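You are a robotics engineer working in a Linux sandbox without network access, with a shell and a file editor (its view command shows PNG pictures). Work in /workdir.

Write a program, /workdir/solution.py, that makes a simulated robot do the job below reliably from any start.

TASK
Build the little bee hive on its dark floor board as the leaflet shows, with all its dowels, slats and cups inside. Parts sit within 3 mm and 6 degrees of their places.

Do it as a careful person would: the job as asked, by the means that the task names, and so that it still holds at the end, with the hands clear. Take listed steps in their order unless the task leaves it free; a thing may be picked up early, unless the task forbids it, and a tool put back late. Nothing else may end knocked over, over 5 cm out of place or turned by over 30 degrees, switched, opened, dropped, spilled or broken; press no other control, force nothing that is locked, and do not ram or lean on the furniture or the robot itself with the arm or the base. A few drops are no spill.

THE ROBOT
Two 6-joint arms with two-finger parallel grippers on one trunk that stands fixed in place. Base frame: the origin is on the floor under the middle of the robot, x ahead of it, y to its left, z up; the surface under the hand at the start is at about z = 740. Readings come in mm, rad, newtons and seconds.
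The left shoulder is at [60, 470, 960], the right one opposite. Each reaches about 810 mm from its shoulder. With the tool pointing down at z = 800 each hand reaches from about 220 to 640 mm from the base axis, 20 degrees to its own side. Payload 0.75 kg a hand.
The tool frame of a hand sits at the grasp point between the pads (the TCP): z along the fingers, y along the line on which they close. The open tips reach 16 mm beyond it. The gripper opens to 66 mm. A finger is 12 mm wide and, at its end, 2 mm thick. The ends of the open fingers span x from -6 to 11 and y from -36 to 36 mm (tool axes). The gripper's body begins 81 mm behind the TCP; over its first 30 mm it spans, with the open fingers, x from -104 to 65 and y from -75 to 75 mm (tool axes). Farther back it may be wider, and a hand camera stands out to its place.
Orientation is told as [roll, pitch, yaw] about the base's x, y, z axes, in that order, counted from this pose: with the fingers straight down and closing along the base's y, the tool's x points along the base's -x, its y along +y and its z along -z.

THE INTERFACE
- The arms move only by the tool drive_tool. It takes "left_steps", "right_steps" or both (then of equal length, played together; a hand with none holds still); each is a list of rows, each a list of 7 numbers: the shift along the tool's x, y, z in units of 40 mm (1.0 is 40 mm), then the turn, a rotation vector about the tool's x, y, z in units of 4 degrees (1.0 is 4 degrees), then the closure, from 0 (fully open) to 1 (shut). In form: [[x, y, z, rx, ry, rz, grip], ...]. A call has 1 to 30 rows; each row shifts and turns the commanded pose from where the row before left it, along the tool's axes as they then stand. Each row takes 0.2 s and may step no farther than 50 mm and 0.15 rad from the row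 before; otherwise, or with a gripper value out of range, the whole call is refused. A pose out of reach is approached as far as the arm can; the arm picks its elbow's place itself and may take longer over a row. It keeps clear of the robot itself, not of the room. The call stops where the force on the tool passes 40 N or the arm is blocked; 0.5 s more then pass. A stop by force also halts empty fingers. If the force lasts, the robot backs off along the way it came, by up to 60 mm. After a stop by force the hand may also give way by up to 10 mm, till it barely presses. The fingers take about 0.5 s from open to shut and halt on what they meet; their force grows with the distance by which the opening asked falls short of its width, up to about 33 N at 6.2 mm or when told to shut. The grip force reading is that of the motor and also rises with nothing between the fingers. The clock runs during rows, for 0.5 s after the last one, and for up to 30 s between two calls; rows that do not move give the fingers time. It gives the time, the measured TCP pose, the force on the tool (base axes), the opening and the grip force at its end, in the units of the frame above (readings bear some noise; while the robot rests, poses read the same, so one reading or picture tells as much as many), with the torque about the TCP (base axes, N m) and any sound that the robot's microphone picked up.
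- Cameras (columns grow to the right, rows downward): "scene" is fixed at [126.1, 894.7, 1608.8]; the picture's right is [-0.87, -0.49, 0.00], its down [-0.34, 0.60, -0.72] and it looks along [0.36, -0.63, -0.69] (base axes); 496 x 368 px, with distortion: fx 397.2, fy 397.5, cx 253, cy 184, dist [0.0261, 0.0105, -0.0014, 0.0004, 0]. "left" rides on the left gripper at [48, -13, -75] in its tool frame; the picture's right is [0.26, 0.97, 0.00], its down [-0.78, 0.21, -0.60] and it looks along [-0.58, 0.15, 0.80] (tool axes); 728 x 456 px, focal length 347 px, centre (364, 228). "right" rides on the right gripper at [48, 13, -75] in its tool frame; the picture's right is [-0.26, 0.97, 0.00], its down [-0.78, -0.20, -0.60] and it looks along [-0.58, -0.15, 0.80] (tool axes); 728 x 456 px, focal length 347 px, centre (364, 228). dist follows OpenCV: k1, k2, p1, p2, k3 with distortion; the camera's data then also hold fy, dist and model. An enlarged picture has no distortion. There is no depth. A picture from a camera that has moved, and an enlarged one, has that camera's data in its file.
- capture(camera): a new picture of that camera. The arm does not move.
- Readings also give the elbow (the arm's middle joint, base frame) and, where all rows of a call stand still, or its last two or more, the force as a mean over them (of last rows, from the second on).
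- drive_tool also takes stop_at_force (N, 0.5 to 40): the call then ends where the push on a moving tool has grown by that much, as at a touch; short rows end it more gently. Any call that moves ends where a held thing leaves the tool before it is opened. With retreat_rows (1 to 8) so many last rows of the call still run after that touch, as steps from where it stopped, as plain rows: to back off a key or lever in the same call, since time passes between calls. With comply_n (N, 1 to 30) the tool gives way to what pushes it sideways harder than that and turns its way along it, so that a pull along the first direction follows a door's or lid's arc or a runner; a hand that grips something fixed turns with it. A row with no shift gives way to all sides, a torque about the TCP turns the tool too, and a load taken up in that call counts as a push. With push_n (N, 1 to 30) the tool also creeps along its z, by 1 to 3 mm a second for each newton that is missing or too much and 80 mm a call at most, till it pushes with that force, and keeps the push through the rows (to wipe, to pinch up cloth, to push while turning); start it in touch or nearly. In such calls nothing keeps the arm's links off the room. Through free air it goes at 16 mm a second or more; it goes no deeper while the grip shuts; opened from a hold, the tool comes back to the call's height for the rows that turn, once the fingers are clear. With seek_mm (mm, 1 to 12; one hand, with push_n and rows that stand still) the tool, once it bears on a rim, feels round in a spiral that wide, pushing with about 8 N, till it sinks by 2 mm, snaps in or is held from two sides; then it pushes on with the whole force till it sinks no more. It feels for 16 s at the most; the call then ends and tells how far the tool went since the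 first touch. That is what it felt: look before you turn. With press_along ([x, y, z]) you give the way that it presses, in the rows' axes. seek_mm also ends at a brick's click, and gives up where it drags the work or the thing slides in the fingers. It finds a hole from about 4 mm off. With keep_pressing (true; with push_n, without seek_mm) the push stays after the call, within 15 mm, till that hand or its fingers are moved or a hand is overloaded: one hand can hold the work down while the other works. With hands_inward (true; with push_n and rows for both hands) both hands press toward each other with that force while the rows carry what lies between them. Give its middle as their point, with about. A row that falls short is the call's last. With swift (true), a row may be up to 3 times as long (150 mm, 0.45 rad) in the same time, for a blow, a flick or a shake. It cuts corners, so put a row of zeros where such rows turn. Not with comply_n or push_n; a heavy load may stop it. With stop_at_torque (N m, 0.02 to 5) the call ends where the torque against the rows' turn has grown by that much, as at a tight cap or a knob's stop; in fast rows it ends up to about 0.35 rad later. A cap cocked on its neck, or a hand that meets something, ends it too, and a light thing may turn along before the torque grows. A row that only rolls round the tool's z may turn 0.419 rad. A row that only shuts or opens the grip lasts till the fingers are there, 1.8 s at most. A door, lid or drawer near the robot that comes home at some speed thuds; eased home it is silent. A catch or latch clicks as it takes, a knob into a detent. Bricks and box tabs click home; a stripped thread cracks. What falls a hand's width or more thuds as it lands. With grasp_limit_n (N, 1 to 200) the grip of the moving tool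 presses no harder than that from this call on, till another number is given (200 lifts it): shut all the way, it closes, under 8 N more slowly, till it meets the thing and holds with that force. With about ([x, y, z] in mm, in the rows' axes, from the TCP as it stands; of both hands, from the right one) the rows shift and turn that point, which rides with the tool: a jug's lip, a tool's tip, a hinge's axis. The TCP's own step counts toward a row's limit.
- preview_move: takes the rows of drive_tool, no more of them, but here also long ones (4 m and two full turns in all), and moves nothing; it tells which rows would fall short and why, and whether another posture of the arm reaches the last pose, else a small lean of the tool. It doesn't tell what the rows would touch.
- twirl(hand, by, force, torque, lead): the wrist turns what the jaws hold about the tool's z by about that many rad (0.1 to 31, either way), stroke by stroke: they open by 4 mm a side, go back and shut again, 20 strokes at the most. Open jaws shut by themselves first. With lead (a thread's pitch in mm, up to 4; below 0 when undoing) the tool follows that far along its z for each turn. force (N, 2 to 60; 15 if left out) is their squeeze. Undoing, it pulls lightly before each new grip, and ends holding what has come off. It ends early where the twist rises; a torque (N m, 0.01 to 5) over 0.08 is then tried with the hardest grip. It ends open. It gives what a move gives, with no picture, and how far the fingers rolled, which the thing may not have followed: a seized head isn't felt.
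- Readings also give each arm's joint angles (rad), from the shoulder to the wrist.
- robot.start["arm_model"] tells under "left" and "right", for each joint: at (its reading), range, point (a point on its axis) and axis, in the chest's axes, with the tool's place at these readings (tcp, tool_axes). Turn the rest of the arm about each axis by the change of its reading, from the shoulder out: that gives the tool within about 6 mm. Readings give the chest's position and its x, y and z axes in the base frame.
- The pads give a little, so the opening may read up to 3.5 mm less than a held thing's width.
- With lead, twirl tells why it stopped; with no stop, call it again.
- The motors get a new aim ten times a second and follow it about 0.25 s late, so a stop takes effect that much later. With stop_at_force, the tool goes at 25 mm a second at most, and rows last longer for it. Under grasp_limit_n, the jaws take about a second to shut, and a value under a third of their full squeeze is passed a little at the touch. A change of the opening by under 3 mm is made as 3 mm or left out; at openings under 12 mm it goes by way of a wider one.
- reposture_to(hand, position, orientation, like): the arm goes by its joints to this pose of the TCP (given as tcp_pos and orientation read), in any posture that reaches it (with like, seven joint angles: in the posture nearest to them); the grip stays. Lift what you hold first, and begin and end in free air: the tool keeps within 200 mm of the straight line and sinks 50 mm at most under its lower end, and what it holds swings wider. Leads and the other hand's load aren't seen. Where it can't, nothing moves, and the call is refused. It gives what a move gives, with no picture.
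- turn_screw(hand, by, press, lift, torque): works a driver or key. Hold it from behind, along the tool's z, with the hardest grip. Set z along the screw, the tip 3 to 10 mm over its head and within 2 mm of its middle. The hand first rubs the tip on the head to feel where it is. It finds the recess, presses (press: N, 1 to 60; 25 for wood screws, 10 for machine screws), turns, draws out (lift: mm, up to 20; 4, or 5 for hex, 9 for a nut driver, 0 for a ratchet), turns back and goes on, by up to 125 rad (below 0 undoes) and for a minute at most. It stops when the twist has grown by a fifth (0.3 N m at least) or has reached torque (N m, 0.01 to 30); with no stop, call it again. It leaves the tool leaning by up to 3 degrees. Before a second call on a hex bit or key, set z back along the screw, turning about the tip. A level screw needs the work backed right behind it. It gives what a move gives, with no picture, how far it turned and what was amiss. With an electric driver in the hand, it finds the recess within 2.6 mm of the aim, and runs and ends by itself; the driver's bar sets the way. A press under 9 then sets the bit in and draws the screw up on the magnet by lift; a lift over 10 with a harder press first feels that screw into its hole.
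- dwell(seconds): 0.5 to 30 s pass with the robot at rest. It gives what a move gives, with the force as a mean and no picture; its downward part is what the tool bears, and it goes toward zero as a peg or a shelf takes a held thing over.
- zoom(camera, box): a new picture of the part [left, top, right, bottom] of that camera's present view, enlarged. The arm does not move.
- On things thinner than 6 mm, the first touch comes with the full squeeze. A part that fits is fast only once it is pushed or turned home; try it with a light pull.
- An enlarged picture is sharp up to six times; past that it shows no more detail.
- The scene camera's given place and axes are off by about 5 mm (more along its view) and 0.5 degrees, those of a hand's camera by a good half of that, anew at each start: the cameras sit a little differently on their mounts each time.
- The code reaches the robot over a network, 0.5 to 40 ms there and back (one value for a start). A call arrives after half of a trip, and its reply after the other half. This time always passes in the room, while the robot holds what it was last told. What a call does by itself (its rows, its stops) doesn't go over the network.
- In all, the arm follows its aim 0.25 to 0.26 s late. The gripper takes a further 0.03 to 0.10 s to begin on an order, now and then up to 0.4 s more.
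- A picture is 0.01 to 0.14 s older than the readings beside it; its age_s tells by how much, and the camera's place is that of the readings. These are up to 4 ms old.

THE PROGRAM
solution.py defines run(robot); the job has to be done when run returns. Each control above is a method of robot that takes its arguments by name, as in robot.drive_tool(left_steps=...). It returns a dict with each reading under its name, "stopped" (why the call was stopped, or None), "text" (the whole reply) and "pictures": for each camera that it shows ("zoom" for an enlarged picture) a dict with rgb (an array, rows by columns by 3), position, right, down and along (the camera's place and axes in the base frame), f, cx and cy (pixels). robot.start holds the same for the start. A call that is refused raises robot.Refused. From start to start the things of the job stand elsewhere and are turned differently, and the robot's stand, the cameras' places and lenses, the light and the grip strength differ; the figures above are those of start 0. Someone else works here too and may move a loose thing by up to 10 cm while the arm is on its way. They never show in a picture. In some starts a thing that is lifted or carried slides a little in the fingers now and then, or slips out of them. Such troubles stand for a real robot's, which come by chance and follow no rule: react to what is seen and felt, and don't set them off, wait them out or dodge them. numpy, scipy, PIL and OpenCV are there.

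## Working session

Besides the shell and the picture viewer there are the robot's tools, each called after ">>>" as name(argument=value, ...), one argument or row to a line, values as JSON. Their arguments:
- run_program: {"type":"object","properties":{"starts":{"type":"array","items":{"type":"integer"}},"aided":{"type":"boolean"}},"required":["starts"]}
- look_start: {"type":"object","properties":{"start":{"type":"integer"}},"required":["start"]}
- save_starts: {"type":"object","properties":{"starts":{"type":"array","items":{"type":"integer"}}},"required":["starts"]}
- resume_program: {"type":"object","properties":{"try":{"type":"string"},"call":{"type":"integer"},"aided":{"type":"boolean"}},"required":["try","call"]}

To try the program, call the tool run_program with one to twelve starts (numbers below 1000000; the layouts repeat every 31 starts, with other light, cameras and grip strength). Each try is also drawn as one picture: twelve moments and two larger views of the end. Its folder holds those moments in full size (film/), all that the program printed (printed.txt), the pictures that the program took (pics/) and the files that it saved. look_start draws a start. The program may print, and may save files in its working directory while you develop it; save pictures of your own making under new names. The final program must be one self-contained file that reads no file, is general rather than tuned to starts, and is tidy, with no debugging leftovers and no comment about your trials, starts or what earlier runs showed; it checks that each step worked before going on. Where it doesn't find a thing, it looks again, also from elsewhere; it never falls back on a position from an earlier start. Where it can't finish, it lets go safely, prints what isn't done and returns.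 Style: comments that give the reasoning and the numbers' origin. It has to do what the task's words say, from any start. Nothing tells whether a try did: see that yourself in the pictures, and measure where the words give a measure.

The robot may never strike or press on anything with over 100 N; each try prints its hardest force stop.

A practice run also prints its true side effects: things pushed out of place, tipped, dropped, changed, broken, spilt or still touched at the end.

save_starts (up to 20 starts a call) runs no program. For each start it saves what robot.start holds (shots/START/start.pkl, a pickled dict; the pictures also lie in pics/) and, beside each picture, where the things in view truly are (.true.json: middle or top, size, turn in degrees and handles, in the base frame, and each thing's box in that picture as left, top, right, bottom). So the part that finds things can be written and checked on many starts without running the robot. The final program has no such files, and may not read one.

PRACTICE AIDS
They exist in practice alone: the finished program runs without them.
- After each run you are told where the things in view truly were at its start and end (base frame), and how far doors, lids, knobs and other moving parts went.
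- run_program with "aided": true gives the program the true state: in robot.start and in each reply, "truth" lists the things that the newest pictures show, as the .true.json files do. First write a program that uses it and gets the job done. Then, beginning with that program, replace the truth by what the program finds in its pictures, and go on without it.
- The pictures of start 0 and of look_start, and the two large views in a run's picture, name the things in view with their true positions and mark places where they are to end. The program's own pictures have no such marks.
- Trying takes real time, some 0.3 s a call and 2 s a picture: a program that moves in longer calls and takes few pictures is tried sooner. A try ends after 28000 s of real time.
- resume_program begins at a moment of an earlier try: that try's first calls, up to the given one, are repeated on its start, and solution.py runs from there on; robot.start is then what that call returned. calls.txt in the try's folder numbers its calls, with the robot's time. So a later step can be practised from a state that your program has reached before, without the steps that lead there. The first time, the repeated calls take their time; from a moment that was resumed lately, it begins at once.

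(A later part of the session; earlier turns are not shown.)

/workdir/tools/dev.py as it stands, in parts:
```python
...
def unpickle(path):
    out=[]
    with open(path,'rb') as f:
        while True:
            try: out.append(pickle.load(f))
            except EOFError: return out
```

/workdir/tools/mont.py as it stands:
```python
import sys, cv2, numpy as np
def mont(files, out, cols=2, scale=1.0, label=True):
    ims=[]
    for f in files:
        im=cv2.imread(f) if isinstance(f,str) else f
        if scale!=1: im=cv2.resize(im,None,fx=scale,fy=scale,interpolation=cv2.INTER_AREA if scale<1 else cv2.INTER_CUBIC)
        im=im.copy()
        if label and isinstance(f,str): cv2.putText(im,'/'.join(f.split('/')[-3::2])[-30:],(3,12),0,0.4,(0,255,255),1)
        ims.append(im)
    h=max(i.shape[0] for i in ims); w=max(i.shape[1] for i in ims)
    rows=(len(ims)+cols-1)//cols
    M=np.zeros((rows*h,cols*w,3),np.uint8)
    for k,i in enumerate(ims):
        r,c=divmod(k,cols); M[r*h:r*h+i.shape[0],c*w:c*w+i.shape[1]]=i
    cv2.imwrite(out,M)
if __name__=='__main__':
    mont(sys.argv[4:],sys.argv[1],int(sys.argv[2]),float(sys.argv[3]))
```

```bash
cd /workdir && cat src/a_base.py src/b_belief.py src/e_hunt.py
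```

```text
"""Builds the little bee hive in the order of its leaflet.

The arms are soft and their readings are some degrees off, so everything is done by sight.  Every
picture is matched with the edges of the known parts; that corrects one joint estimate of the
arms' errors, the cameras' mounts and the parts' places.  A planner picks the hand and the grasp
for each part, and hands it on by way of the table where one grasp can't do both ends.

Units are mm, rad and N.  A pose is a 4 x 4 matrix, in the base frame unless said otherwise.
"""
import itertools
import time

import cv2
import numpy as np
from scipy.optimize import linprog
from scipy.spatial import ConvexHull
from scipy.spatial.transform import Rotation

cv2.setNumThreads(1)
inv, norm, rad = np.linalg.inv, np.linalg.norm, np.radians

TABLE = 740.0                       # height of the table, from the task
UP = np.array([0.0, 0.0, 1.0])
GRAVITY = -9.81 * UP
SIDE = {"left": -1, "right": 1}     # the left arm is the mirror image of the right one


class Trouble(Exception):
    """A step didn't work; the text says how."""


# ---------------------------------------------------------------------------------------------
# Poses.  A twist is six numbers: a shift and a rotation vector.
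# ---------------------------------------------------------------------------------------------

def rot(axis, angle):
    """Rotation about the x, y or z axis (0, 1, 2); the angle may be an array."""
    angle = np.asarray(angle, float)
    i, j = (axis + 1) % 3, (axis + 2) % 3
    R = np.zeros(angle.shape + (3, 3))
    R[..., axis, axis] = 1
    R[..., i, i] = R[..., j, j] = np.cos(angle)
    R[..., j, i] = np.sin(angle)
    R[..., i, j] = -R[..., j, i]
    return R


def pose(R=np.eye(3), p=(0, 0, 0)):
    R, p = np.asarray(R, float), np.asarray(p, float)
    T = np.zeros(np.broadcast_shapes(R.shape[:-2], p.shape[:-1]) + (4, 4))
    T[..., :3, :3], T[..., :3, 3], T[..., 3, 3] = R, p, 1
    return T


def shift(x=0.0, y=0.0, z=0.0):
    return pose(p=np.stack(np.broadcast_arrays(x, y, z), -1))


def turn(axis, angle):
    return pose(rot(axis, angle))


def upright(x, y, z, yaw=0.0):
    return shift(x, y, z) @ turn(2, yaw)


def yaw_of(T):
    return np.arctan2(T[..., 1, 0] - T[..., 0, 1], T[..., 0, 0] + T[..., 1, 1])


def on_table(T):
    return upright(*T[:2, 3], TABLE, yaw_of(T))


def lean_of(T):
    return np.arccos(np.clip(T[..., 2, 2], -1, 1))


def apply(T, points):
    return np.asarray(points, float) @ np.swapaxes(T[..., :3, :3], -1, -2) + (
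        T[:3, 3] if T.ndim == 2 else T[..., None, :3, 3])


def twist(x):
    x = np.asarray(x, float)
    return pose(cv2.Rodrigues(x[3:].copy())[0], x[:3])


def between(A, B):
    """The shift and the rotation vector, in base axes, that take pose A to pose B."""
    return np.r_[B[:3, 3] - A[:3, 3], Rotation.from_matrix(B[:3, :3] @ A[:3, :3].T).as_rotvec()]


def untwist(T):
    return between(np.eye(4), T)


def moved(T, x):
    """T shifted, and turned about its own origin, by the twist x in base axes."""
    return pose(twist(x)[:3, :3] @ T[:3, :3], T[:3, 3] + x[:3])


def adjoint(T):
    """Takes a small twist in the frame T to the same motion in the frame that T is given in."""
    R = T[:3, :3]
    return np.block([[R, np.cross(T[:3, 3], R, axis=0)], [np.zeros((3, 3)), R]])


def spread(shift_mm, turn_deg):
    """Six standard deviations; each argument is one number or one for each of x, y, z."""
    return np.r_[np.broadcast_to(shift_mm, 3), rad(np.broadcast_to(turn_deg, 3))].astype(float)


# ---------------------------------------------------------------------------------------------
# What is known: a tree of frames whose errors share one covariance (a Kalman filter)
# ---------------------------------------------------------------------------------------------

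class Belief:
    def __init__(self):
        self.frames, self.P = [], np.zeros((0, 0))

    def add(self, frame, sigma):
        n = len(self.P)
        self.frames.append(frame)
        self.P = np.pad(self.P, (0, 6))
        self.P[n:, n:] = np.diag(sigma ** 2)
        return slice(n, n + 6)

    def save(self):
        return self.P.copy(), [(frame, frame.parent, frame.local) for frame in self.frames]

    def restore(self, saved):
        self.P, self.frames = saved[0].copy(), [entry[0] for entry in saved[1]]
        for frame, parent, local in saved[1]:
            frame.parent, frame.local = parent, local

    def correct(self, step, gained):
        for frame in self.frames:
            frame.local = frame.stepped(step)
        self.P = self.P - gained
        self.P = (self.P + self.P.T) / 2

    def jacobian(self, frame, reference, about):
        """How the errors move the frame against the reference, as a twist in the frame about."""
        J = frame.jacobian() - (reference.jacobian() if reference else 0)
        return adjoint(inv(about)) @ J

    def loosen(self, frame, sigma, about=None):
        """Allows that the frame has moved by so much (in the frame about, else its own)."""
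        L = np.diag(sigma) if about is None else adjoint(inv(frame.T) @ about) * sigma
        self.P[frame.index, frame.index] += L @ L.T

    def fade(self, frame, keep, sigma):
        """Keeps only a share of what is known of a frame that is sigma off its parent."""
        frame.local = twist(keep * untwist(frame.local))
        self.P[frame.index] *= keep
        self.P[:, frame.index] *= keep
        self.loosen(frame, sigma * np.sqrt(1 - keep ** 2))

    def attach(self, frame, parent):
        """From now on the frame rides with this parent (None: the room)."""
        T = frame.T
        J = self.jacobian(frame, parent, T)
        self.P[frame.index] = J @ self.P
        self.P[:, frame.index] = self.P @ J.T
        frame.parent, frame.local = parent, inv(parent.T) @ T if parent else T

    def put(self, frame, parent, local, sigma):
        """Forgets where the frame was and takes it to be at local on the parent."""
        self.fade(frame, 0, sigma)
        frame.parent, frame.local = parent, local


class Frame:
    """A pose on its parent; its error is a twist in its own axes."""

    def __init__(self, belief, parent, local, sigma):
        self.belief, self.parent, self.local = belief, parent, local
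        self.index = belief.add(self, sigma)

    @property
    def T(self):
        return self.pose()

    def stepped(self, step):
        return self.local if step is None else self.local @ twist(step[self.index])

    def on_parent(self, step):
        return self.stepped(step)

    def pose(self, step=None):
        """The pose, if the errors of all frames were as in step."""
        return self.parent.pose(step) @ self.on_parent(step) if self.parent else self.on_parent(step)

    def own_jacobian(self):
        return adjoint(self.T)

    def jacobian(self):
        J = self.parent.jacobian() if self.parent else np.zeros((6, len(self.belief.P)))
        J[:, self.index] = self.own_jacobian()
        return J


# ---------------------------------------------------------------------------------------------
# Finding: colours tell roughly where a part is, and its edges must then bear that out
# ---------------------------------------------------------------------------------------------

def tint(rgb):
    red, green, blue = np.moveaxis(np.log(rgb + 3), -1, 0)
    return np.stack([red - green, blue - green, (red + green + blue) / 3], -1)


class Palette:
    """Tells how much places in a view look like a paint.  The known parts hide what is behind them."""

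    def __init__(self, view, known, rng):
        self.view, self.back = view, inv(view.T)
        self.tops = np.zeros(view.robot.shape, np.uint16)       # the top of the known part in each pixel
        for piece in sorted(pieces_of(known), key=lambda piece: piece[:, 2].max()):
            uv, depth = view.project(apply(self.back, piece))
            if depth.min() > 20:
                cv2.fillConvexPoly(self.tops, cv2.convexHull(np.round(uv).astype(np.int32)), piece[:, 2].max() + 0.5)
        self.pixels = rng.uniform(0, view.size - 1, (20000, 2))
        self.pixels = self.pixels[view.free(self.pixels)]
        # The table is the commonest warm grey; measuring against it takes out the camera's cast.
        tints, self.table = tint(self.at(view.smooth, self.pixels)), np.array([0.13, -0.18, 0])
        for width in (0.12, 0.06, 0.04):
            grey = norm((tints - self.table)[:, :2], axis=1) < width
            if grey.sum() > 50:
                self.table = np.r_[np.median(tints[grey, :2], 0), np.percentile(tints[grey, 2], 65)]

    def at(self, image, uv):
        ij = np.clip(uv + 0.5, 0, self.view.size - 1).astype(int)
        return image[ij[..., 1], ij[..., 0]]

    def likeness(self, paint, uv):
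        mean, width = PAINTS[paint]
        rgb = self.at(self.view.smooth, uv)
        width = width * (1 + 1.5 * (rgb[:, [0, 2, 2]] > 250))       # a clipped colour tells less
        miss2 = (((tint(rgb) - self.table - mean) / width) ** 2).sum(-1)
        return 1 / (1 + (miss2 / 5) ** 2)

    def guesses(self, shape, stances, allowed, count, rng):
        """The best of many poses that put a point of the part's main colour on a pixel of it."""
        paint, points = shape.skin[0][:2]
        uv = self.pixels[self.likeness(paint, self.pixels) > 0.5]
        uv = rng.permutation(np.repeat(uv, 12, axis=0))[:2500]
        T = turn(2, rng.uniform(0, 2 * np.pi, len(uv))) @ rng.choice(stances, len(uv))
        point = apply(T, rng.choice(points, len(uv))[:, None])[:, 0]
        T[:, :2, 3] += (self.view.onto(uv, point[:, 2]) - point)[:, :2]
        T = T[allowed(T)]
        return T[np.argsort(-self.score(shape, T))[:count]]

    def score(self, shape, T):
        """Up to about 1 for poses at which the colours fit, and 0 for those out of view."""
        C, total = self.back @ T, 0
        for paint, local, normal, weight in shape.skin:
            points, height = apply(C, local), T[:, 2, :3] @ local.T + T[:, 2, 3:]
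            uv, depth = self.view.project(points)
            shown = self.view.free(uv) & (depth > 50) & (depth < 900) & (height > self.at(self.tops, uv))
            if normal:
                shown &= (points * (C[:, None, :3, :3] @ normal)).sum(-1) < -0.15 * depth
            like = np.zeros(shown.shape)
            like[shown] = self.likeness(paint, uv[shown]) - (0.3 if weight > 0 else 0)
            total = total + weight / 0.7 * like.mean(1)
        return total


def candidates(shape, stances, palettes, allowed, count, rng):
    """Up to count poses, apart from one another, at which the colours fit best, with their scores."""
    def score(T):
        return np.where(allowed(T), sum(p.score(shape, T) for p in palettes), -1)

    T = np.concatenate([p.guesses(shape, stances, allowed, 100 + 400 // len(palettes), rng) for p in palettes])
    size = np.ptp(np.vstack(shape.pieces)[:, :2], axis=0)
    scores, found = score(T), []
    while len(found) < count and len(T) and scores.max() > 0.15:
        best = T[np.argmax(scores)]
        for step in (1, 0.6, 0.3, 0.15):
            x, y, yaw = step * rng.normal(0, 1, (3, 40)) * np.r_[0.06 * size + 2.5, 0.12][:, None]
            level = upright(*best[:3, 3], yaw_of(best))
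            near = level @ upright(x, y, 0, yaw) @ inv(level) @ best
            near[0] = best
            tried = score(near)
            best = near[np.argmax(tried)]
        found.append((tried.max(), best))
        keep = (np.abs(apply(inv(best), T[:, :3, 3])[:, :2]) > 0.3 * size + 12).any(1)
        keep[np.argmax(scores)] = False
        T, scores = T[keep], scores[keep]
    return sorted(found, key=lambda entry: -entry[0])
```

```bash
cd /workdir && cat src/f_arm.py; cat src/d_vision.py
```

```text
# ---------------------------------------------------------------------------------------------
# The arms.  Link lengths and joint ranges are those of robot.start["arm_model"].
# ---------------------------------------------------------------------------------------------

UPPER_ARM, FOREARM, HAND = np.array([59.55, 0, 300]), 300.0, 199.7
DOWN = np.diag([-1.0, 1.0, -1.0])       # the tool's axes with the fingers straight down
# Only one posture is used: elbow up and short of stretched (0.2), wrist bent down.
LOWEST = np.array([-2.2, -1.2, 0.36, -2.6, 0.25, -2.9])
HIGHEST = np.array([2.2, 1.215, 2.6, 2.6, 2.1, 2.9])
STOPS = np.array([[-3.05, -1.81, 0.2, -3.05, -1.83, -3.05], [3.05, 1.218, 3.1, 3.05, 2.19, 3.05]])


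def shoulder(hand):
    return shift(60, -470 * SIDE[hand], 960)


def chain(hand, q):
    """The tool's pose on the shoulder, and each joint's axis and a point on it."""
    s, q = SIDE[hand], np.transpose(q)
    upper = rot(2, s * q[0]) @ rot(1, q[1])
    fore = upper @ rot(1, q[2])
    bent = fore @ rot(2, s * q[3]) @ rot(1, q[4])
    elbow = upper @ UPPER_ARM
    wrist = elbow + FOREARM * fore[..., 2]
    axes = [s * UP + 0 * elbow, upper[..., 1], fore[..., 1], s * fore[..., 2], bent[..., 1], s * bent[..., 2]]
    points = [0 * elbow, 0 * elbow, elbow, wrist, wrist, wrist]
    return pose(bent @ rot(2, s * q[5]), wrist + HAND * bent[..., 2]), np.array(axes), np.array(points)


def joint_jacobian(hand, q):
    """The tool's shift and turn, in base axes, for a turn of each joint."""
    T, axes, points = chain(hand, q)
    return np.c_[np.cross(axes, T[:3, 3] - points), axes].T


def solve(hand, T):
    """The joint angles for tool poses on the shoulder; out of reach, the elbow is stretched."""
    s, upper, kink = SIDE[hand], norm(UPPER_ARM), np.arctan2(UPPER_ARM[0], UPPER_ARM[2])
    w = T[..., :3, 3] - HAND * T[..., :3, 2]
    waist = np.arctan2(w[..., 1], w[..., 0])
    bend = np.arccos(np.clip(((w * w).sum(-1) - upper ** 2 - FOREARM ** 2) / (2 * upper * FOREARM), -1, 0.997))
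    lift = np.arctan2(norm(w[..., :2], axis=-1), w[..., 2]) - kink - np.arctan2(
        FOREARM * np.sin(bend), upper + FOREARM * np.cos(bend))
    M = np.swapaxes(rot(2, waist) @ rot(1, lift + bend + kink), -1, -2) @ T[..., :3, :3]
    return np.stack([s * waist, lift, bend + kink, s * np.arctan2(M[..., 1, 2], M[..., 0, 2]),
                     np.arccos(np.clip(M[..., 2, 2], -1, 1)), s * np.arctan2(M[..., 2, 1], -M[..., 2, 0])], -1)


def slack(q):
    """How far, in rad, the joints are from the nearest end of the range in use."""
    return np.minimum(q - LOWEST, HIGHEST - q).min(-1)


def pointing(heading, tilt):
    """The tool's axes with the fingers tilted from straight down toward the heading."""
    return rot(2, heading) @ rot(1, -np.asarray(tilt)) @ DOWN


class Links(Frame):
    """The arm from the shoulder to the tool.  Its local is the joints' offsets from their readings."""

    def __init__(self, belief, base, hand):
        # Seen against the parts, the wrist's readings are off by some degrees, the others by under one.
        super().__init__(belief, base, np.zeros(6), rad([0.8, 0.5, 0.6, 3, 3.5, 3.5]))
        self.hand, self.q = hand, None

    def stepped(self, step):
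        return self.local if step is None else self.local + step[self.index]

    def on_parent(self, step):
        return chain(self.hand, self.q + self.stepped(step))[0]

    def own_jacobian(self):
        _, axes, points = chain(self.hand, self.q + self.local)
        return adjoint(self.parent.T) @ np.c_[np.cross(points, axes), axes].T


# The gripper in its tool frame, measured in pictures of it; a finger's y counts from its face.
TIP_X, TIP_Z = 2.9, 16.0                # the middle of a fingertip's edge, which is 9.5 mm long
FINGER = [np.array([(-1.9, 0.2, 16), (7.6, 0.2, 16), (7.6, 2.9, 16), (-1.9, 2.9, 16), (18.5, 4, -36),
                    (18.5, 24, -36), (-20.5, 5, -36), (-20.5, 24, -36)]),
          np.array([(x, y, z) for x, z in ((18, -36), (26, -42), (29.5, -50), (27, -58), (20, -75),
                                           (-20, -36), (-28, -54), (-24, -75)) for y in (4.5, 26)])]
BODY = [np.array(list(itertools.product(*sides)), float) for sides in (
    ((-32, 32), (-76, 76), (-108, -70)),        # the rail
    ((25, 68), (-28, 28), (-92, -66)),          # the camera
    ((-106, -25), (-28, 28), (-145, -95)),      # the housing opposite it
    ((-34, 34), (-34, 34), (-240, -100)))]      # the wrist
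FULL_GAP = 66.0


def fingers(gap):
    return [(piece + [0, gap / 2, 0]) * [1, k, 1] for k in (-1, 1) for piece in FINGER]


def finger_edges(gap):
    s = Shape()
    for k in (-1, 1):
        y = gap / 2 + 0.2
        s.line((-1.9, k * y, 16), (7.6, k * y, 16))
        s.line((-1.9, k * y, 16), (-19.7, k * (y + 4.9), -34))
        s.line((7.6, k * (y + 2.9), 16), (13.9, k * (y + 15.2), -14))
    return s


class Lag:
    """By how much an arm's joints fall behind their aims, learnt as it moves (a Kalman filter).

    The unknowns, six of each: how far the commanded pose is from the one kept count of (a twist
    about the shoulder), the joints' softness (rad for each N m), their friction (rad), and a rest
    that holds only near one posture.  The first values were fitted to readings of this kind of arm.
    """

    REST = rad([0.08, 0.1, 0.1, 0.05, 0.05, 0.05])
    SCATTER = spread(0.8, 0.11)         # every row that moves is aimed amiss by about this much
    DRIFT = spread(0.08, 0.008)         # and this much of it stays

    def __init__(self, hand):
        self.hand = hand
        self.x = rad([*[0] * 6, 0.16, 0.16, 0.15, 1, 0.8, 1, 0.27, 0.25, 0.33, 0.12, 0.07, 0.24, *[0] * 6])
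        self.P = np.diag(rad([*[0] * 6, 0, 0.015, 0.025, 0.12, 0.15, 0, 0.07, 0.05, 0.08, 0.04, 0.04, 0.06,
                              *np.degrees(self.REST)]) ** 2)

    def forget_rest(self, keep):
        self.x[18:] *= keep
        self.P[18:] *= keep
        self.P[:, 18:] *= keep
        self.P[18:, 18:] += np.diag(self.REST ** 2 * (1 - keep ** 2))

    def stray(self, aim, sigma):
        """Allows that the commanded pose has strayed from aim by about sigma."""
        L = adjoint(pose(p=aim[:3, 3])) * sigma
        self.P[:6, :6] += L @ L.T

    def terms(self, q, way, load, at):
        """The lag for each unknown.  way is 1, -1 or 0 (at rest) for each joint; the load is a force
        in base axes that acts at a place in the tool frame."""
        T, axes, points = chain(self.hand, q)
        forces = [(1, 0.8 * GRAVITY, 0.68 * points[2]), (2, 0.73 * GRAVITY, 0.38 * points[2] + 0.62 * points[3]),
                  (5, 0.77 * GRAVITY, apply(T, (-8, 0, -135))), (5, load, apply(T, at))]
        torque = sum((np.cross(point - points, force) * axes).sum(1) * (np.arange(6) <= last) / 1000
                     for last, force, point in forces)
        friction = 1 + np.abs(torque) * [0, 0.26, 0.09, 0.5, 0.7, 0]        # it grows with the load
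        offset = np.linalg.solve(joint_jacobian(self.hand, q), adjoint(pose(p=-T[:3, 3])))
        return np.c_[offset, np.diag(torque), np.diag(-way * friction), np.eye(6)]

    def learn(self, aim, q, terms, miss, doubt):
        """Takes in by how much the joints missed q, and gives the commanded pose as it then seems.
        A miss far out of the usual, as when the hand has met something, counts only if it repeats."""
        J = joint_jacobian(self.hand, q)
        scatter = np.linalg.solve(J, np.diag(self.SCATTER))
        S = terms @ self.P @ terms.T + scatter @ scatter.T + np.diag(doubt ** 2)
        surprise = max(1, miss @ np.linalg.solve(S, miss) / 20)
        gain = self.P @ terms.T @ inv(S) / surprise ** 2
        self.x, self.P = self.x + gain @ miss, self.P - gain @ terms @ self.P
        if surprise > 2:
            self.stray(aim, 0.3 * np.abs(J @ miss))
        aim, self.x[:6] = twist(self.x[:6]) @ aim, 0
        return aim


class Arm:
    """Moves one arm, in terms of where its tool truly is.

    The motors are aimed past the wanted angles by what the joints will lag: the sag under the
    arm's weight, and the friction against the way each joint turns.
    """

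    WANDER = spread(0.45, 0.13)         # what the offsets of base and joints leave unexplained

    def __init__(self, robot, belief, hand):
        self.robot, self.belief, self.hand, s = robot, belief, hand, SIDE[hand]
        self.base = Frame(belief, None, shoulder(hand), spread([12, 4, 1.5], [0.3, 0.3, 0]))
        self.links = Links(belief, self.base, hand)
        self.tool = Frame(belief, self.links, np.eye(4), self.WANDER)
        mount = pose(rot(2, rad(90 + 14.85 * s)) @ rot(0, rad(-36.65)), (48.3, 12.6 * s, -74.9))
        self.camera = Frame(belief, self.tool, mount, spread([2, 2, 5], 0.3))
        self.tips = Part(belief, "fingers", self.tool, np.eye(4), spread(0, 0))
        self.held, self.load, self.grip, self.lag, self.open_view = None, 0.0, 0.0, Lag(hand), None
        self.note(robot.start)
        self.restart(spread(1.5, 0.15))

    def restart(self, sigma):
        """Starts counting the commanded pose anew: the arm hangs under it by its sag."""
        self.wanted, self.way = self.q, np.zeros(6, int)
        self.aim = chain(self.hand, self.q - self.terms(self.q) @ self.lag.x)[0]
        self.lag.stray(self.aim, sigma)

    @property
    def aligned(self):
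        """Whether pictures have told how far the wrist's readings are off."""
        return self.belief.P[self.links.index, self.links.index].diagonal().max() < rad(1) ** 2

    def note(self, reply):
        """Takes in the readings.  The joint angles come in coarse steps, so the pose refines them."""
        h = self.hand
        q = np.delete(reply[h + "_joint angles"], 2)
        read = pose(Rotation.from_euler("xyz", reply[h + "_orientation"]).as_matrix() @ DOWN, reply[h + "_tcp_pos"])
        noise = spread(0.1, 0.05)
        J = joint_jacobian(h, q) / noise[:, None]
        miss = between(shoulder(h) @ chain(h, q)[0], read) / noise
        self.q = q + np.linalg.solve(J.T @ J + np.eye(6) / 0.001 ** 2, J.T @ miss)
        self.gap, self.force = reply[h + "_finger_gap"], np.array(reply[h + "_wrist_force"])
        self.suppose(self.q)

    def suppose(self, q):
        """Sets the frames to these readings.  What wanders is forgotten over about half a rad."""
        if self.links.q is not None:
            self.belief.fade(self.tool, np.exp(-2 * norm(q - self.links.q)), self.WANDER)
        self.links.q = q

    def joints_for(self, T):
        """The readings at which the tool truly is at T."""
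        return solve(self.hand, inv(self.base.T) @ T @ inv(self.tool.local)) - self.links.local

    def tool_at(self, q):
        return self.base.T @ chain(self.hand, q + self.links.local)[0] @ self.tool.local

    def terms(self, q, push=0):
        if self.held:
            return self.lag.terms(q, self.way, self.load * GRAVITY - push, apply(self.held.local, (0, 0, 20)))
        return self.lag.terms(q, self.way, np.zeros(3) - push, (TIP_X, 0, TIP_Z))

    def drive(self, aims):
        """Sends the motors through these joint angles, one to a row (0.2 s)."""
        rows = []
        for q in np.clip(aims, *STOPS):
            step = between(self.aim, chain(self.hand, q)[0])
            pieces = int(max(norm(step[:3]) / 48, norm(step[3:]) / 0.145)) + 1      # a row's limits
            for _ in range(pieces):
                before, self.aim = self.aim, moved(self.aim, step / pieces)
                rows.append([*map(float, untwist(inv(before) @ self.aim) / spread(40, 4)), self.grip])
        self.lag.stray(self.aim, Lag.DRIFT * np.sqrt(len(rows)))
        for k in range(0, len(rows), 30):
            self.send(rows[k:k + 30])

    def send(self, rows):
        try:
            reply = self.robot.drive_tool(**{self.hand + "_steps": rows})
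        except self.robot.Refused as refusal:
            self.restart(spread(1.5, 0.15))
            raise Trouble("a move of the %s arm was refused: %s" % (self.hand, refusal))
        self.note(reply)
        if reply["stopped"] or "out of reach" in reply["text"]:       # either one changes the commanded pose
            self.restart(spread(6, 0.7))
            raise Trouble("the %s arm was stopped: %s" % (self.hand, reply["stopped"] or "out of reach"))

    def follow(self, path, push=0, onward=False):
        """Moves through these readings, one to a row, while the hand presses with the force push.
        With onward it carries on from where the last move was to end, not from where it did, and so
        leaves joints alone that needn't turn."""
        self.lag.forget_rest(np.exp(-2 * norm(path[-1] - self.wanted)))
        last, aims = self.wanted if onward else self.q, []
        for q in path:
            turning = np.abs(q - last) > rad(0.1)
            self.way = np.where(turning, np.sign(q - last), self.way).astype(int)
            last = np.where(turning, q, last)
            aims.append(q - self.terms(q, push) @ self.lag.x)
        self.wanted = path[-1]
        self.drive(aims)
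        move_note(self, path, aims, push, onward)

    def fly(self, path, onward=False):
        """Moves through free air, and learns from where it ends.  A joint that hardly turned may have
        stuck anywhere within its friction, and one that ended fast hasn't settled."""
        steps = np.diff([self.q, *path], axis=0)
        self.follow(path, onward=onward)
        idle = steps[-3:].sum(0) * self.way < rad(0.7)
        doubt = rad(0.06) + idle * rad([0.2, 0.5, 0.4, 0.15, 0.1, 0.25]) + 0.04 * np.abs(steps[-1])
        self.aim = self.lag.learn(self.aim, self.wanted, self.terms(self.wanted), self.q - self.wanted, doubt)

    def rows_between(self, a, b, pace):
        """Readings on a straight line from a to b, about pace mm of the hand's way apart, eased."""
        step = joint_jacobian(self.hand, (a + b) / 2) @ (b - a)
        count = int(max(norm(step[:3]), 300 * norm(step[3:]), 200 * np.abs(b - a).max()) / pace) + 1
        s = np.linspace(0, 1, count + 1 + (count > 2))[1:]
        return a + (0.5 * s + 0.25 - 0.25 * np.cos(np.pi * s))[:, None] * (b - a)

    def line(self, start, end, pace):
        """Readings that take the tool on a straight line between two poses, about pace mm apart."""
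        step = between(start, end)
        count = int(max(norm(step[:3]), 150 * norm(step[3:])) / pace) + 1
        path = self.joints_for(np.array([moved(start, step * k / count) for k in range(1, count + 1)]))
        if slack(path).min() < -0.17 or np.abs(path[0] - self.q).max() > 1:
            note("reach", self.q, path)
            raise Trouble("the %s arm can't reach there" % self.hand)
        return path

    def go(self, T, pace=15):
        self.fly(self.line(self.tool.T, T, pace))

    def approach(self, T):
        """Comes to T from a little above, to about a mm.  Small steps
        stick, so every joint turns by a degree or more, the way it will turn on going farther down;
        the others' ways are picked so that the hand comes in as steeply as it can."""
        q = self.joints_for(T)
        down = q - self.joints_for(shift(z=12) @ T)
        ways = np.array(list(itertools.product((-1, 1), repeat=6)))
        ways = ways[((ways * down > 0) | (np.abs(down) < rad(0.3))).all(1)]
        steps = ways * np.maximum(np.abs(down), rad([0.8, 0.8, 0.8, 1.3, 1.3, 1.3]))
        motion = steps @ joint_jacobian(self.hand, q)[:3].T
        step = steps[np.argmin(norm(motion[:, :2], axis=1) + 0.5 * motion[:, 2] - 0.3 * ways @ self.way)]
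        self.fly(q - np.array([1, 1, 0.6, 0.25, 0])[:, None] * step)

    def polar(self, inward, radius, z, tilt):
        """A tool pose by its angle from straight ahead (degrees, toward the other arm) and its tilt."""
        heading = rad(inward) * SIDE[self.hand]
        return pose(pointing(heading, rad(tilt)), apply(shoulder(self.hand) @ turn(2, heading), (radius, 0, z - 960)))

    def ask_gap(self, gap):
        self.grip = float(np.clip(1 - gap / FULL_GAP, 0, 1))

    def set_grip(self, gap):
        self.ask_gap(gap)
        self.send([[0] * 6 + [self.grip]])

    def picture(self, masked=True):
        """A view from the hand's camera.  It is up to 0.14 s old, so the arm first comes to rest."""
        time.sleep(0.3)
        view = View(self.robot.capture(camera=self.hand)["pictures"][self.hand], self)
        for piece in fingers(self.gap) if masked else ():
            view.paint_robot(apply(inv(self.camera.local), piece), view.f / 110)
        if masked and self.gap > FULL_GAP - 2:
            self.open_view = view       # tells what the open fingers hide
        return view

    def find_mount(self):
        """The camera sits some mm off its told place; its own view of the fingers tells how."""
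        for gap in (FULL_GAP, 30, 12, FULL_GAP):
            self.set_grip(gap)
            self.tips.shape = finger_edges(self.gap)
            fit = Fit(self.picture(masked=False), [self.tips])
            if fit.quality()[0] > 0.6:
                fit.accept()


# ---------------------------------------------------------------------------------------------
# Seeing: the edges of the parts' shapes are fitted to the edges in pictures
# ---------------------------------------------------------------------------------------------

class View:
    """A picture without distortion.  Points are given in its camera's axes: right, down, along."""

    def __init__(self, picture, arm):
        self.rgb, self.f, self.arm, self.camera, self.q = picture["rgb"], picture["f"], arm, arm.camera, arm.q
        self.centre = np.array([picture["cx"], picture["cy"]]) - 0.5
        self.size = np.array(self.rgb.shape[1::-1])
        self.smooth = cv2.GaussianBlur(self.rgb.astype(np.float32), (0, 0), 0.8)
        self.robot = np.zeros(self.rgb.shape[:2], np.uint8)     # where the robot is in the way

    @property
    def T(self):
        """Where the camera was."""
        return self.arm.tool_at(self.q) @ self.camera.local

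    def project(self, points):
        depth = np.maximum(points[..., 2], 1e-3)
        return points[..., :2] * (self.f / depth)[..., None] + self.centre, depth

    def onto(self, uv, z):
        """Where the rays through pixels meet the level z, in the base frame."""
        T, xy = self.T, (np.asarray(uv, float) - self.centre) / self.f
        ray = np.concatenate([xy, np.ones(xy.shape[:-1] + (1,))], -1) @ T[:3, :3].T
        return T[:3, 3] + ray * ((z - T[2, 3]) / np.minimum(ray[..., 2], -1e-3))[..., None]

    def free(self, uv, border=3):
        """Which pixels lie in the picture and not behind the robot."""
        inside = ((uv > border) & (uv < self.size - 1 - border)).all(-1)
        ij = np.clip(uv, 0, self.size - 1).astype(int)
        return inside & (self.robot[ij[..., 1], ij[..., 0]] == 0)

    def colours(self, uv):
        flat = uv.reshape(-1, uv.shape[-2], 2).astype(np.float32)
        found = cv2.remap(self.smooth, flat, None, cv2.INTER_LINEAR, borderMode=cv2.BORDER_REPLICATE)
        return found.reshape(uv.shape[:-1] + (3,))

    def paint_robot(self, points, margin):
        """Marks the convex hull of these points, grown by so many pixels, as robot."""
        uv, depth = self.project(points)
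        uv = uv[depth > 5]
        if len(uv) > 2:
            hull = cv2.convexHull(np.clip(uv, -2e4, 2e4).astype(np.int32))
            cv2.fillConvexPoly(self.robot, hull, 1)
            cv2.polylines(self.robot, [hull], True, 1, int(np.clip(2 * margin, 1, 200)))


def contrast(a, b):
    """How much two colours differ, and how bright they are.  A change of hue counts more than one
    of brightness alone, which wood grain and shadows make too."""
    mean = (a + b) / 2 + 20
    step = b - a
    size2 = (mean * mean).sum(-1)
    bright2 = (step * mean).sum(-1) ** 2 / size2
    return np.sqrt(bright2 + 6 * np.maximum((step * step).sum(-1) - bright2, 0)), np.sqrt(size2)


class Edges:
    """The points of a part's edges that a view should show, some pixels apart.

    poses tells where this part and those that may hide it are, in the camera's axes.
    """

    def __init__(self, view, part, poses, step):
        self.view, self.part, T = view, part, poses[part]
        local, tangent, marks, small = part.shape.edges(inv(T)[:3, 3])
        points, tangent = apply(T, local), tangent @ T[:3, :3].T
        uv, depth = view.project(points)
        way = view.project(points + 0.1 * tangent)[0] - uv
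        length = norm(way, axis=1) + 1e-9
        # Small features are sampled twice as closely as long edges.
        run = np.cumsum(np.minimum(10 * length * np.where(small, 2, 1) / step, 1))
        keep = (np.diff(np.floor(run), prepend=0) > 0) & view.free(uv) & (depth > 20)
        keep = np.flatnonzero(keep & (length > 0.015 * view.f / depth))     # not seen end on
        for other, T in poses.items():
            if len(keep):
                back = inv(T)
                keep = keep[~other.shape.hides(apply(back, points[keep]), back[:3, 3])]
        self.local, self.uv, self.marks = local[keep], uv[keep], marks[keep]
        self.way = way[keep] / length[keep, None]
        self.normal = self.way[:, ::-1] * [1, -1]
        self.noise = np.hypot(0.6, 0.15 * view.f / depth[keep])     # blur, and 0.15 mm of rounding

    def search(self, reach):
        """Finds the four clearest steps of colour within reach pixels across each point."""
        offsets = np.arange(-reach - 4, reach + 5, dtype=float)
        across = self.uv[:, None] + offsets[:, None] * self.normal[:, None]
        profile = sum(self.view.colours(across + k * self.way[:, None]) for k in (-1.5, 0, 1.5)) / 3
        step, level = contrast(profile[:, :-2], profile[:, 2:])
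        # A true edge is a sharp peak; grain and shadows are broad slopes.
        sharp = (step[:, 3:-3] - 0.7 * np.minimum(step[:, :-6], step[:, 6:])) / level[:, 3:-3]
        left, mid, right = step[:, 2:-4], step[:, 3:-3], step[:, 4:-2]
        peak = (mid >= left) & (mid > right) & self.view.free(across[:, 4:-4], 1)
        fine = offsets[4:-4] + 0.5 * (right - left) / np.maximum(2 * mid - left - right, 1e-6)
        self.strength = sharp ** 2 / (sharp ** 2 + 0.05 ** 2) * (sharp > 0)
        clear = np.where(peak, self.strength + 0.3 * np.minimum(sharp, 1), 0)
        best = np.argsort(-clear, axis=1)[:, :4]
        self.clear = np.take_along_axis(clear, best, 1)
        self.found = np.where(self.clear > 0, np.take_along_axis(fine, best, 1), 0)

    def offset(self, T):
        """How far across its edge each point has moved if the part stands at T."""
        return ((self.view.project(apply(T, self.local))[0] - self.uv) * self.normal).sum(-1)

    def slope(self, T):
        """The change of the offsets for a twist of the part in its own axes."""
        uv, depth = self.view.project(apply(T, self.local))
        along = -((uv - self.view.centre) * self.normal).sum(1)
        per_mm = np.c_[self.normal * self.view.f, along] / depth[:, None] @ T[:3, :3]
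        return np.c_[per_mm, np.cross(self.local, per_mm)]

    def hits(self):
        """For each point, from 0 to 1, how clearly an edge lies right there."""
        near = np.exp(-0.5 * (self.found / (1.6 * self.noise[:, None])) ** 2)
        return (np.minimum(self.clear, 1) * near).max(1)


class Fit:
    """Finds the errors of the belief that put the parts' edges on those in a view.

    It works on z, the parts' twists against the camera in units of their joint uncertainty.
    The parts in others only hide things.  The belief changes only with accept().
    """

    SHAPE_DOUBT = spread(0.15, 0.1)     # what no picture gets beyond, however many edges it shows

    def __init__(self, view, parts, others=(), guesses=3000):
        self.view, self.parts, self.belief = view, list(parts), view.camera.belief
        self.others = [p for p in others if p not in self.parts]
        view.arm.suppose(view.q)
        A = np.vstack([self.belief.jacobian(p, view.camera, p.T) for p in self.parts])
        own = np.diag(np.tile(self.SHAPE_DOUBT ** 2, len(self.parts)))
        self.L = np.linalg.cholesky(A @ self.belief.P @ A.T + own)
        self.G, self.own = self.belief.P @ A.T @ inv(self.L).T, own @ inv(self.L).T
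        self.z, self.H = np.zeros(len(A)), np.eye(len(A))
        self.look(14)
        if self.edges:
            wide = guesses and max(map(self.doubt, self.edges)) > 2.5
            if wide:
                self.guess(guesses)
            self.refine(0.4 if wide else 1.0)
            self.refine(0.15)
            self.look(6)
        for e in self.edges:
            e.search(3)

    def poses(self, others=()):
        step = self.G @ self.z
        back = inv(self.view.camera.pose(step))
        poses = {p: back @ p.pose(step) for p in [*self.parts, *others]}
        for p, x in zip(self.parts, (self.own @ self.z).reshape(-1, 6)):
            poses[p] = poses[p] @ twist(x)
        return poses

    def look(self, step):
        self.seen = self.poses(self.others)
        self.edges = [e for e in (Edges(self.view, p, self.seen, step) for p in self.parts) if len(e.uv)]

    def jacobian(self, e, T):
        k = 6 * self.parts.index(e.part)
        return e.slope(T) @ self.L[k:k + 6]

    def doubt(self, e):
        """How many pixels the edges may be off before the fit."""
        return np.percentile(norm(self.jacobian(e, self.seen[e.part]), axis=1), 80)

    def refine(self, scale):
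        self.look(6)
        widths = [np.clip(scale * self.doubt(e), 1.5, 12) for e in self.edges]
        for e, width in zip(self.edges, widths):
            e.search(int(2.5 * width + 1))
        for cooling in (1, 1, 0.7, 0.5, 0.35, 0.2, 0.1, 0):
            self.H, g, poses = np.eye(len(self.z)), -self.z, self.poses()
            for e, width in zip(self.edges, widths):
                miss = e.found - e.offset(poses[e.part])[:, None]
                trust = e.clear * np.exp(-0.5 * (miss / np.hypot(cooling * width, 1.3 * e.noise)[:, None]) ** 2)
                trust /= trust.sum(1, keepdims=True) + 0.25
                J = self.jacobian(e, poses[e.part])
                worth = 0.25 / e.noise ** 2         # neighbouring points err alike: four count as one
                self.H += J.T @ (J * (worth * trust.sum(1))[:, None])
                g = g + J.T @ (worth * (trust * miss).sum(1))
            self.z = self.z + np.linalg.solve(self.H, g)

    def guess(self, count):
        """Starts from the best of many random poses, since edges may be mistaken for others."""
        reach = int(np.clip(3 * max(map(self.doubt, self.edges)), 6, 90))
        J = np.vstack([self.jacobian(e, self.seen[e.part]) for e in self.edges]).astype(np.float32)
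        for e in self.edges:
            e.search(reach)
        strength = np.vstack([e.strength for e in self.edges]).astype(np.float32)
        rng, rows = np.random.default_rng(0), np.arange(len(J))
        z = rng.normal(0, 1.2, (count, len(self.z)))
        shown = np.linalg.svd(J, full_matrices=False)
        shown = shown[2][shown[1] > 0.5 * np.sqrt(len(J))]      # the ways that move edges by 0.5 px
        for blur, jitter in ((reach / 12, 0.4), (reach / 20, 0.2), (reach / 40, 0.08), (0, 0)):
            blur, z = max(blur, 0.8), z @ shown.T @ shown
            soft = cv2.GaussianBlur(cv2.dilate(strength, np.ones((1, 1 + 2 * int(blur / 2)))), (0, 1), blur)
            soft -= soft.mean(1, keepdims=True)
            column = np.clip(z.astype(np.float32) @ J.T + reach + 0.5, 0, 2 * reach).astype(int)
            score = soft[rows, column].sum(1) - 0.0013 * len(J) * (z ** 2).sum(1)
            best = z[np.argsort(-score)[:count // 40]]
            z = np.repeat(best, 20, axis=0)
            z = np.vstack([best, z + rng.normal(0, jitter, z.shape)])
        self.z = best[0]

    def quality(self, part=None, marks=False):
        """The share of expected edge points that were found, and how many were expected."""
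        hits = [e.hits()[e.marks | (not marks)] / e.part.shape.clarity for e in self.edges if part in (None, e.part)]
        hits = np.concatenate(hits or [[]])
        return hits.sum() / max(len(hits), 1), len(hits)

    def accept(self):
        self.belief.correct(self.G @ self.z, self.G @ (np.eye(len(self.z)) - inv(self.H)) @ self.G.T)
```

```bash
cd /workdir && ls runs/033_start65/see | sed -n '1,400p' | grep -E "^03[5-7]"; cat tools/pics.py; python3 - <<'E'
import sys; sys.path.insert(0,'tools')
from dev import *
np.set_printoptions(precision=3)
for run in ('033_start65','033_start34'):
  R=unpickle('runs/%s/replies.pkl'%run)
  for c,n,k,r in R:
    if 358<=c<=376 and n=='drive_tool':
        print(c,n,{a:(len(b) if isinstance(b,list) else b) for a,b in k.items()}, np.array(r.get('left_tcp_pos')), np.array(r['left_joint angles']),np.array(r['left_wrist_force']),np.array(r['left_torque']))
E
```

```text
0354.jpg
0357.jpg
0361.jpg
0370.jpg
0376.jpg
0379.jpg
import sys,glob; sys.path.insert(0,'/workdir/tools')
from mont import *
run=sys.argv[1]; cols=int(sys.argv[2]); scale=float(sys.argv[3]); fs=[]
for a in sys.argv[4:]:
    r,a=a.split(':') if ':' in a else (run,a)
    lo,hi=(a.split('-')+[a])[:2]
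    fs+=[f for f in sorted(glob.glob('/workdir/runs/%s/see/*.jpg'%r)) if int(lo)<=int(f[-8:-4])<=int(hi)]
mont(fs,'/workdir/view/a.png',cols,scale,False); print([f[-8:-4] for f in fs])
358 drive_tool {'right_steps': 30} [ 209.400  665.300 1079.000] [-0.909 -0.408  0.000  1.913 -0.010  1.581  0.005] [1.200 0.800 0.500] [0.030 0.020 0.040]
359 drive_tool {'right_steps': 2} [ 209.400  665.200 1079.000] [-0.909 -0.408  0.000  1.915 -0.010  1.581  0.005] [0.400 0.400 0.600] [0.010 0.020 0.040]
360 drive_tool {'left_steps': 21} [607.800 513.700 870.400] [-0.023  1.107  0.000  0.394 -0.162  1.869  2.733] [-14.600  -0.200   3.000] [-0.060 -0.060 -0.050]
362 drive_tool {'left_steps': 3} [623.500 521.000 892.200] [-0.035  1.086  0.000  0.349 -0.164  1.833  2.738] [-32.200  -1.400   7.200] [0.070 0.040 0.080]
363 drive_tool {'left_steps': 5} [618.100 520.200 843.300] [-0.035  1.134  0.000  0.422 -0.157  1.773  2.745] [-11.700   0.200   4.500] [-0.020  0.060 -0.020]
364 drive_tool {'left_steps': 5} [618.400 521.200 842.900] [-0.035  1.134  0.000  0.424 -0.162  1.770  2.737] [-25.600  -2.100   7.800] [-0.060  0.040  0.010]
365 drive_tool {'left_steps': 5} [616.700 522.100 838.000] [-0.037  1.133  0.000  0.443 -0.161  1.759  2.740] [-33.400  -1.700   7.900] [-0.040 -0.050 -0.060]
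366 drive_tool {'left_steps': 5} [611.100 522.500 810.100] [-0.037  1.157  0.000  0.494 -0.164  1.719  2.742] [-17.800  -1.300   6.300] [-0.040  0.050 -0.060]
367 drive_tool {'left_steps': 2} [608.500 521.300 822.600] [-0.035  1.145  0.000  0.478 -0.162  1.759  2.744] [-22.200  -0.600   4.900] [ 0.010 -0.030  0.030]
368 drive_tool {'left_steps': 30} [612.100 513.600 814.600] [-0.040  1.073  0.000  0.635 -0.106  1.616  0.093] [9.600 0.400 0.000] [0.040 0.040 0.070]
369 drive_tool {'left_steps': 5} [614.200 511.500 815.800] [-0.040  1.052  0.000  0.667 -0.094  1.581 -0.398] [ 9.000  0.800 -1.700] [0.010 0.010 0.060]
371 drive_tool {'left_steps': 1} [592.900 512.000 783.900] [-0.045  0.984  0.000  0.913 -0.089  1.410 -0.387] [ 7.700  0.900 -2.100] [-0.020  0.000 -0.080]
372 drive_tool {'left_steps': 5} [595.100 516.500 804.900] [-0.056  0.916  0.000  0.969 -0.084  1.374 -0.398] [-0.100  0.500  0.800] [ 0.070  0.030 -0.020]
373 drive_tool {'left_steps': 5} [597.600 519.700 818.300] [-0.059  0.888  0.000  0.974 -0.091  1.372 -0.387] [ 0.100 -0.100  1.700] [ 0.030  0.050 -0.050]
374 drive_tool {'left_steps': 5} [599.600 516.400 814.100] [-0.054  0.899  0.000  0.967 -0.087  1.365 -0.389] [-0.100  0.400  0.900] [ 0.040  0.020 -0.030]
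375 drive_tool {'left_steps': 5} [598.500 516.100 783.200] [-0.054  0.944  0.000  0.991 -0.089  1.300 -0.380] [-0.800  0.700  2.400] [ 0.020  0.070 -0.070]
358 drive_tool {'right_steps': 30} [ 210.800  662.900 1081.700] [-0.892 -0.408  0.000  1.904 -0.017  1.595  0.023] [1.100 1.700 0.600] [-0.010  0.010 -0.050]
359 drive_tool {'right_steps': 2} [ 210.700  662.800 1081.700] [-0.892 -0.408  0.000  1.904 -0.017  1.595  0.023] [1.400 1.000 0.900] [ 0.000 -0.040 -0.030]
360 drive_tool {'left_steps': 21} [604.200 517.100 859.800] [-0.030  1.115  0.000  0.414 -0.164  1.864  2.726] [-11.200  -0.400   1.000] [-0.020 -0.060 -0.080]
362 drive_tool {'left_steps': 1} [605.200 517.100 862.200] [-0.030  1.117  0.000  0.403 -0.164  1.868  2.730] [-8.700 -0.600  0.900] [ 0.000  0.060 -0.030]
363 drive_tool {'left_steps': 20} [526.100 230.700 858.400] [ 0.750  1.080  0.000  0.747 -0.831  1.810  1.770] [ 5.800 -5.400 -2.500] [0.000 0.030 0.050]
365 drive_tool {'left_steps': 20} [603.300 516.400 872.600] [-0.030  1.054  0.000  0.490 -0.159  1.827  2.740] [-0.600  0.600  0.500] [ 0.010  0.040 -0.040]
367 drive_tool {'left_steps': 3} [593.500 519.000 817.300] [-0.035  1.066  0.000  0.658 -0.155  1.688  2.756] [-5.100 -0.900  0.100] [-0.040 -0.080 -0.060]
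368 drive_tool {'left_steps': 5} [595.500 520.000 808.000] [-0.035  1.086  0.000  0.649 -0.159  1.674  2.758] [4.800 0.100 0.000] [ 0.040  0.040 -0.040]
369 drive_tool {'left_steps': 5} [595.500 520.200 782.600] [-0.035  1.127  0.000  0.653 -0.159  1.632  2.766] [-8.000  0.000  0.900] [ 0.030  0.020 -0.060]
371 drive_tool {'left_steps': 1} [597.100 519.800 781.700] [-0.035  1.131  0.000  0.648 -0.157  1.627  2.766] [5.400 0.400 6.500] [-0.040  0.190 -0.010]
372 drive_tool {'left_steps': 4} [598.900 519.700 812.100] [-0.035  1.098  0.000  0.609 -0.155  1.695  2.756] [ 0.400  0.400 -5.200] [ 0.210 -0.120  0.040]
374 drive_tool {'left_steps': 30} [587.000 200.600 933.300] [0.445 0.956 0.000 0.456 0.080 1.649 0.641] [ 6.500 -3.600 -2.000] [-0.170 -0.140  0.010]
375 drive_tool {'left_steps': 23} [475.400   9.700 910.500] [ 0.759  0.838  0.000  0.801  0.257  1.220 -0.831] [ 7.500 -7.300 -4.300] [0.040 0.230 0.030]
```

View /workdir/runs/033_start65/film.png

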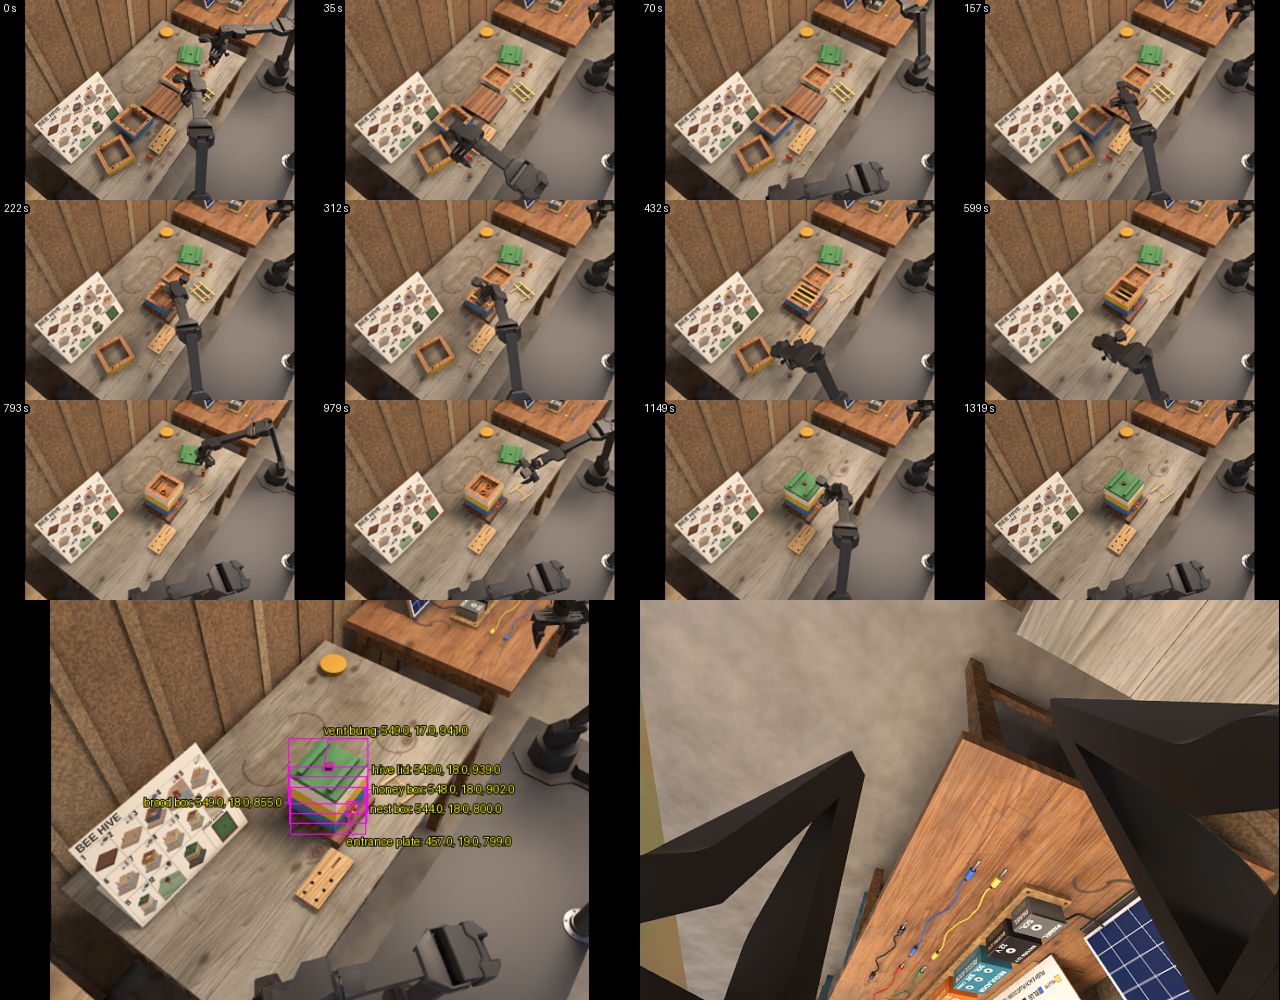

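```bash
cd /workdir && python3 tools/pics.py 033_start65 2 0.9 361-376 033_start34:361-366; cat tools/build.py | head -70
```

```text
['0361', '0370', '0376', '0361', '0364', '0366']
import glob,sys
src=''.join(open(f).read() for f in sorted(glob.glob('/workdir/src/[a-z]_*.py')))
open('/workdir/tools/hive.py','w').write(src+open('/workdir/tools/notes.py').read())
```

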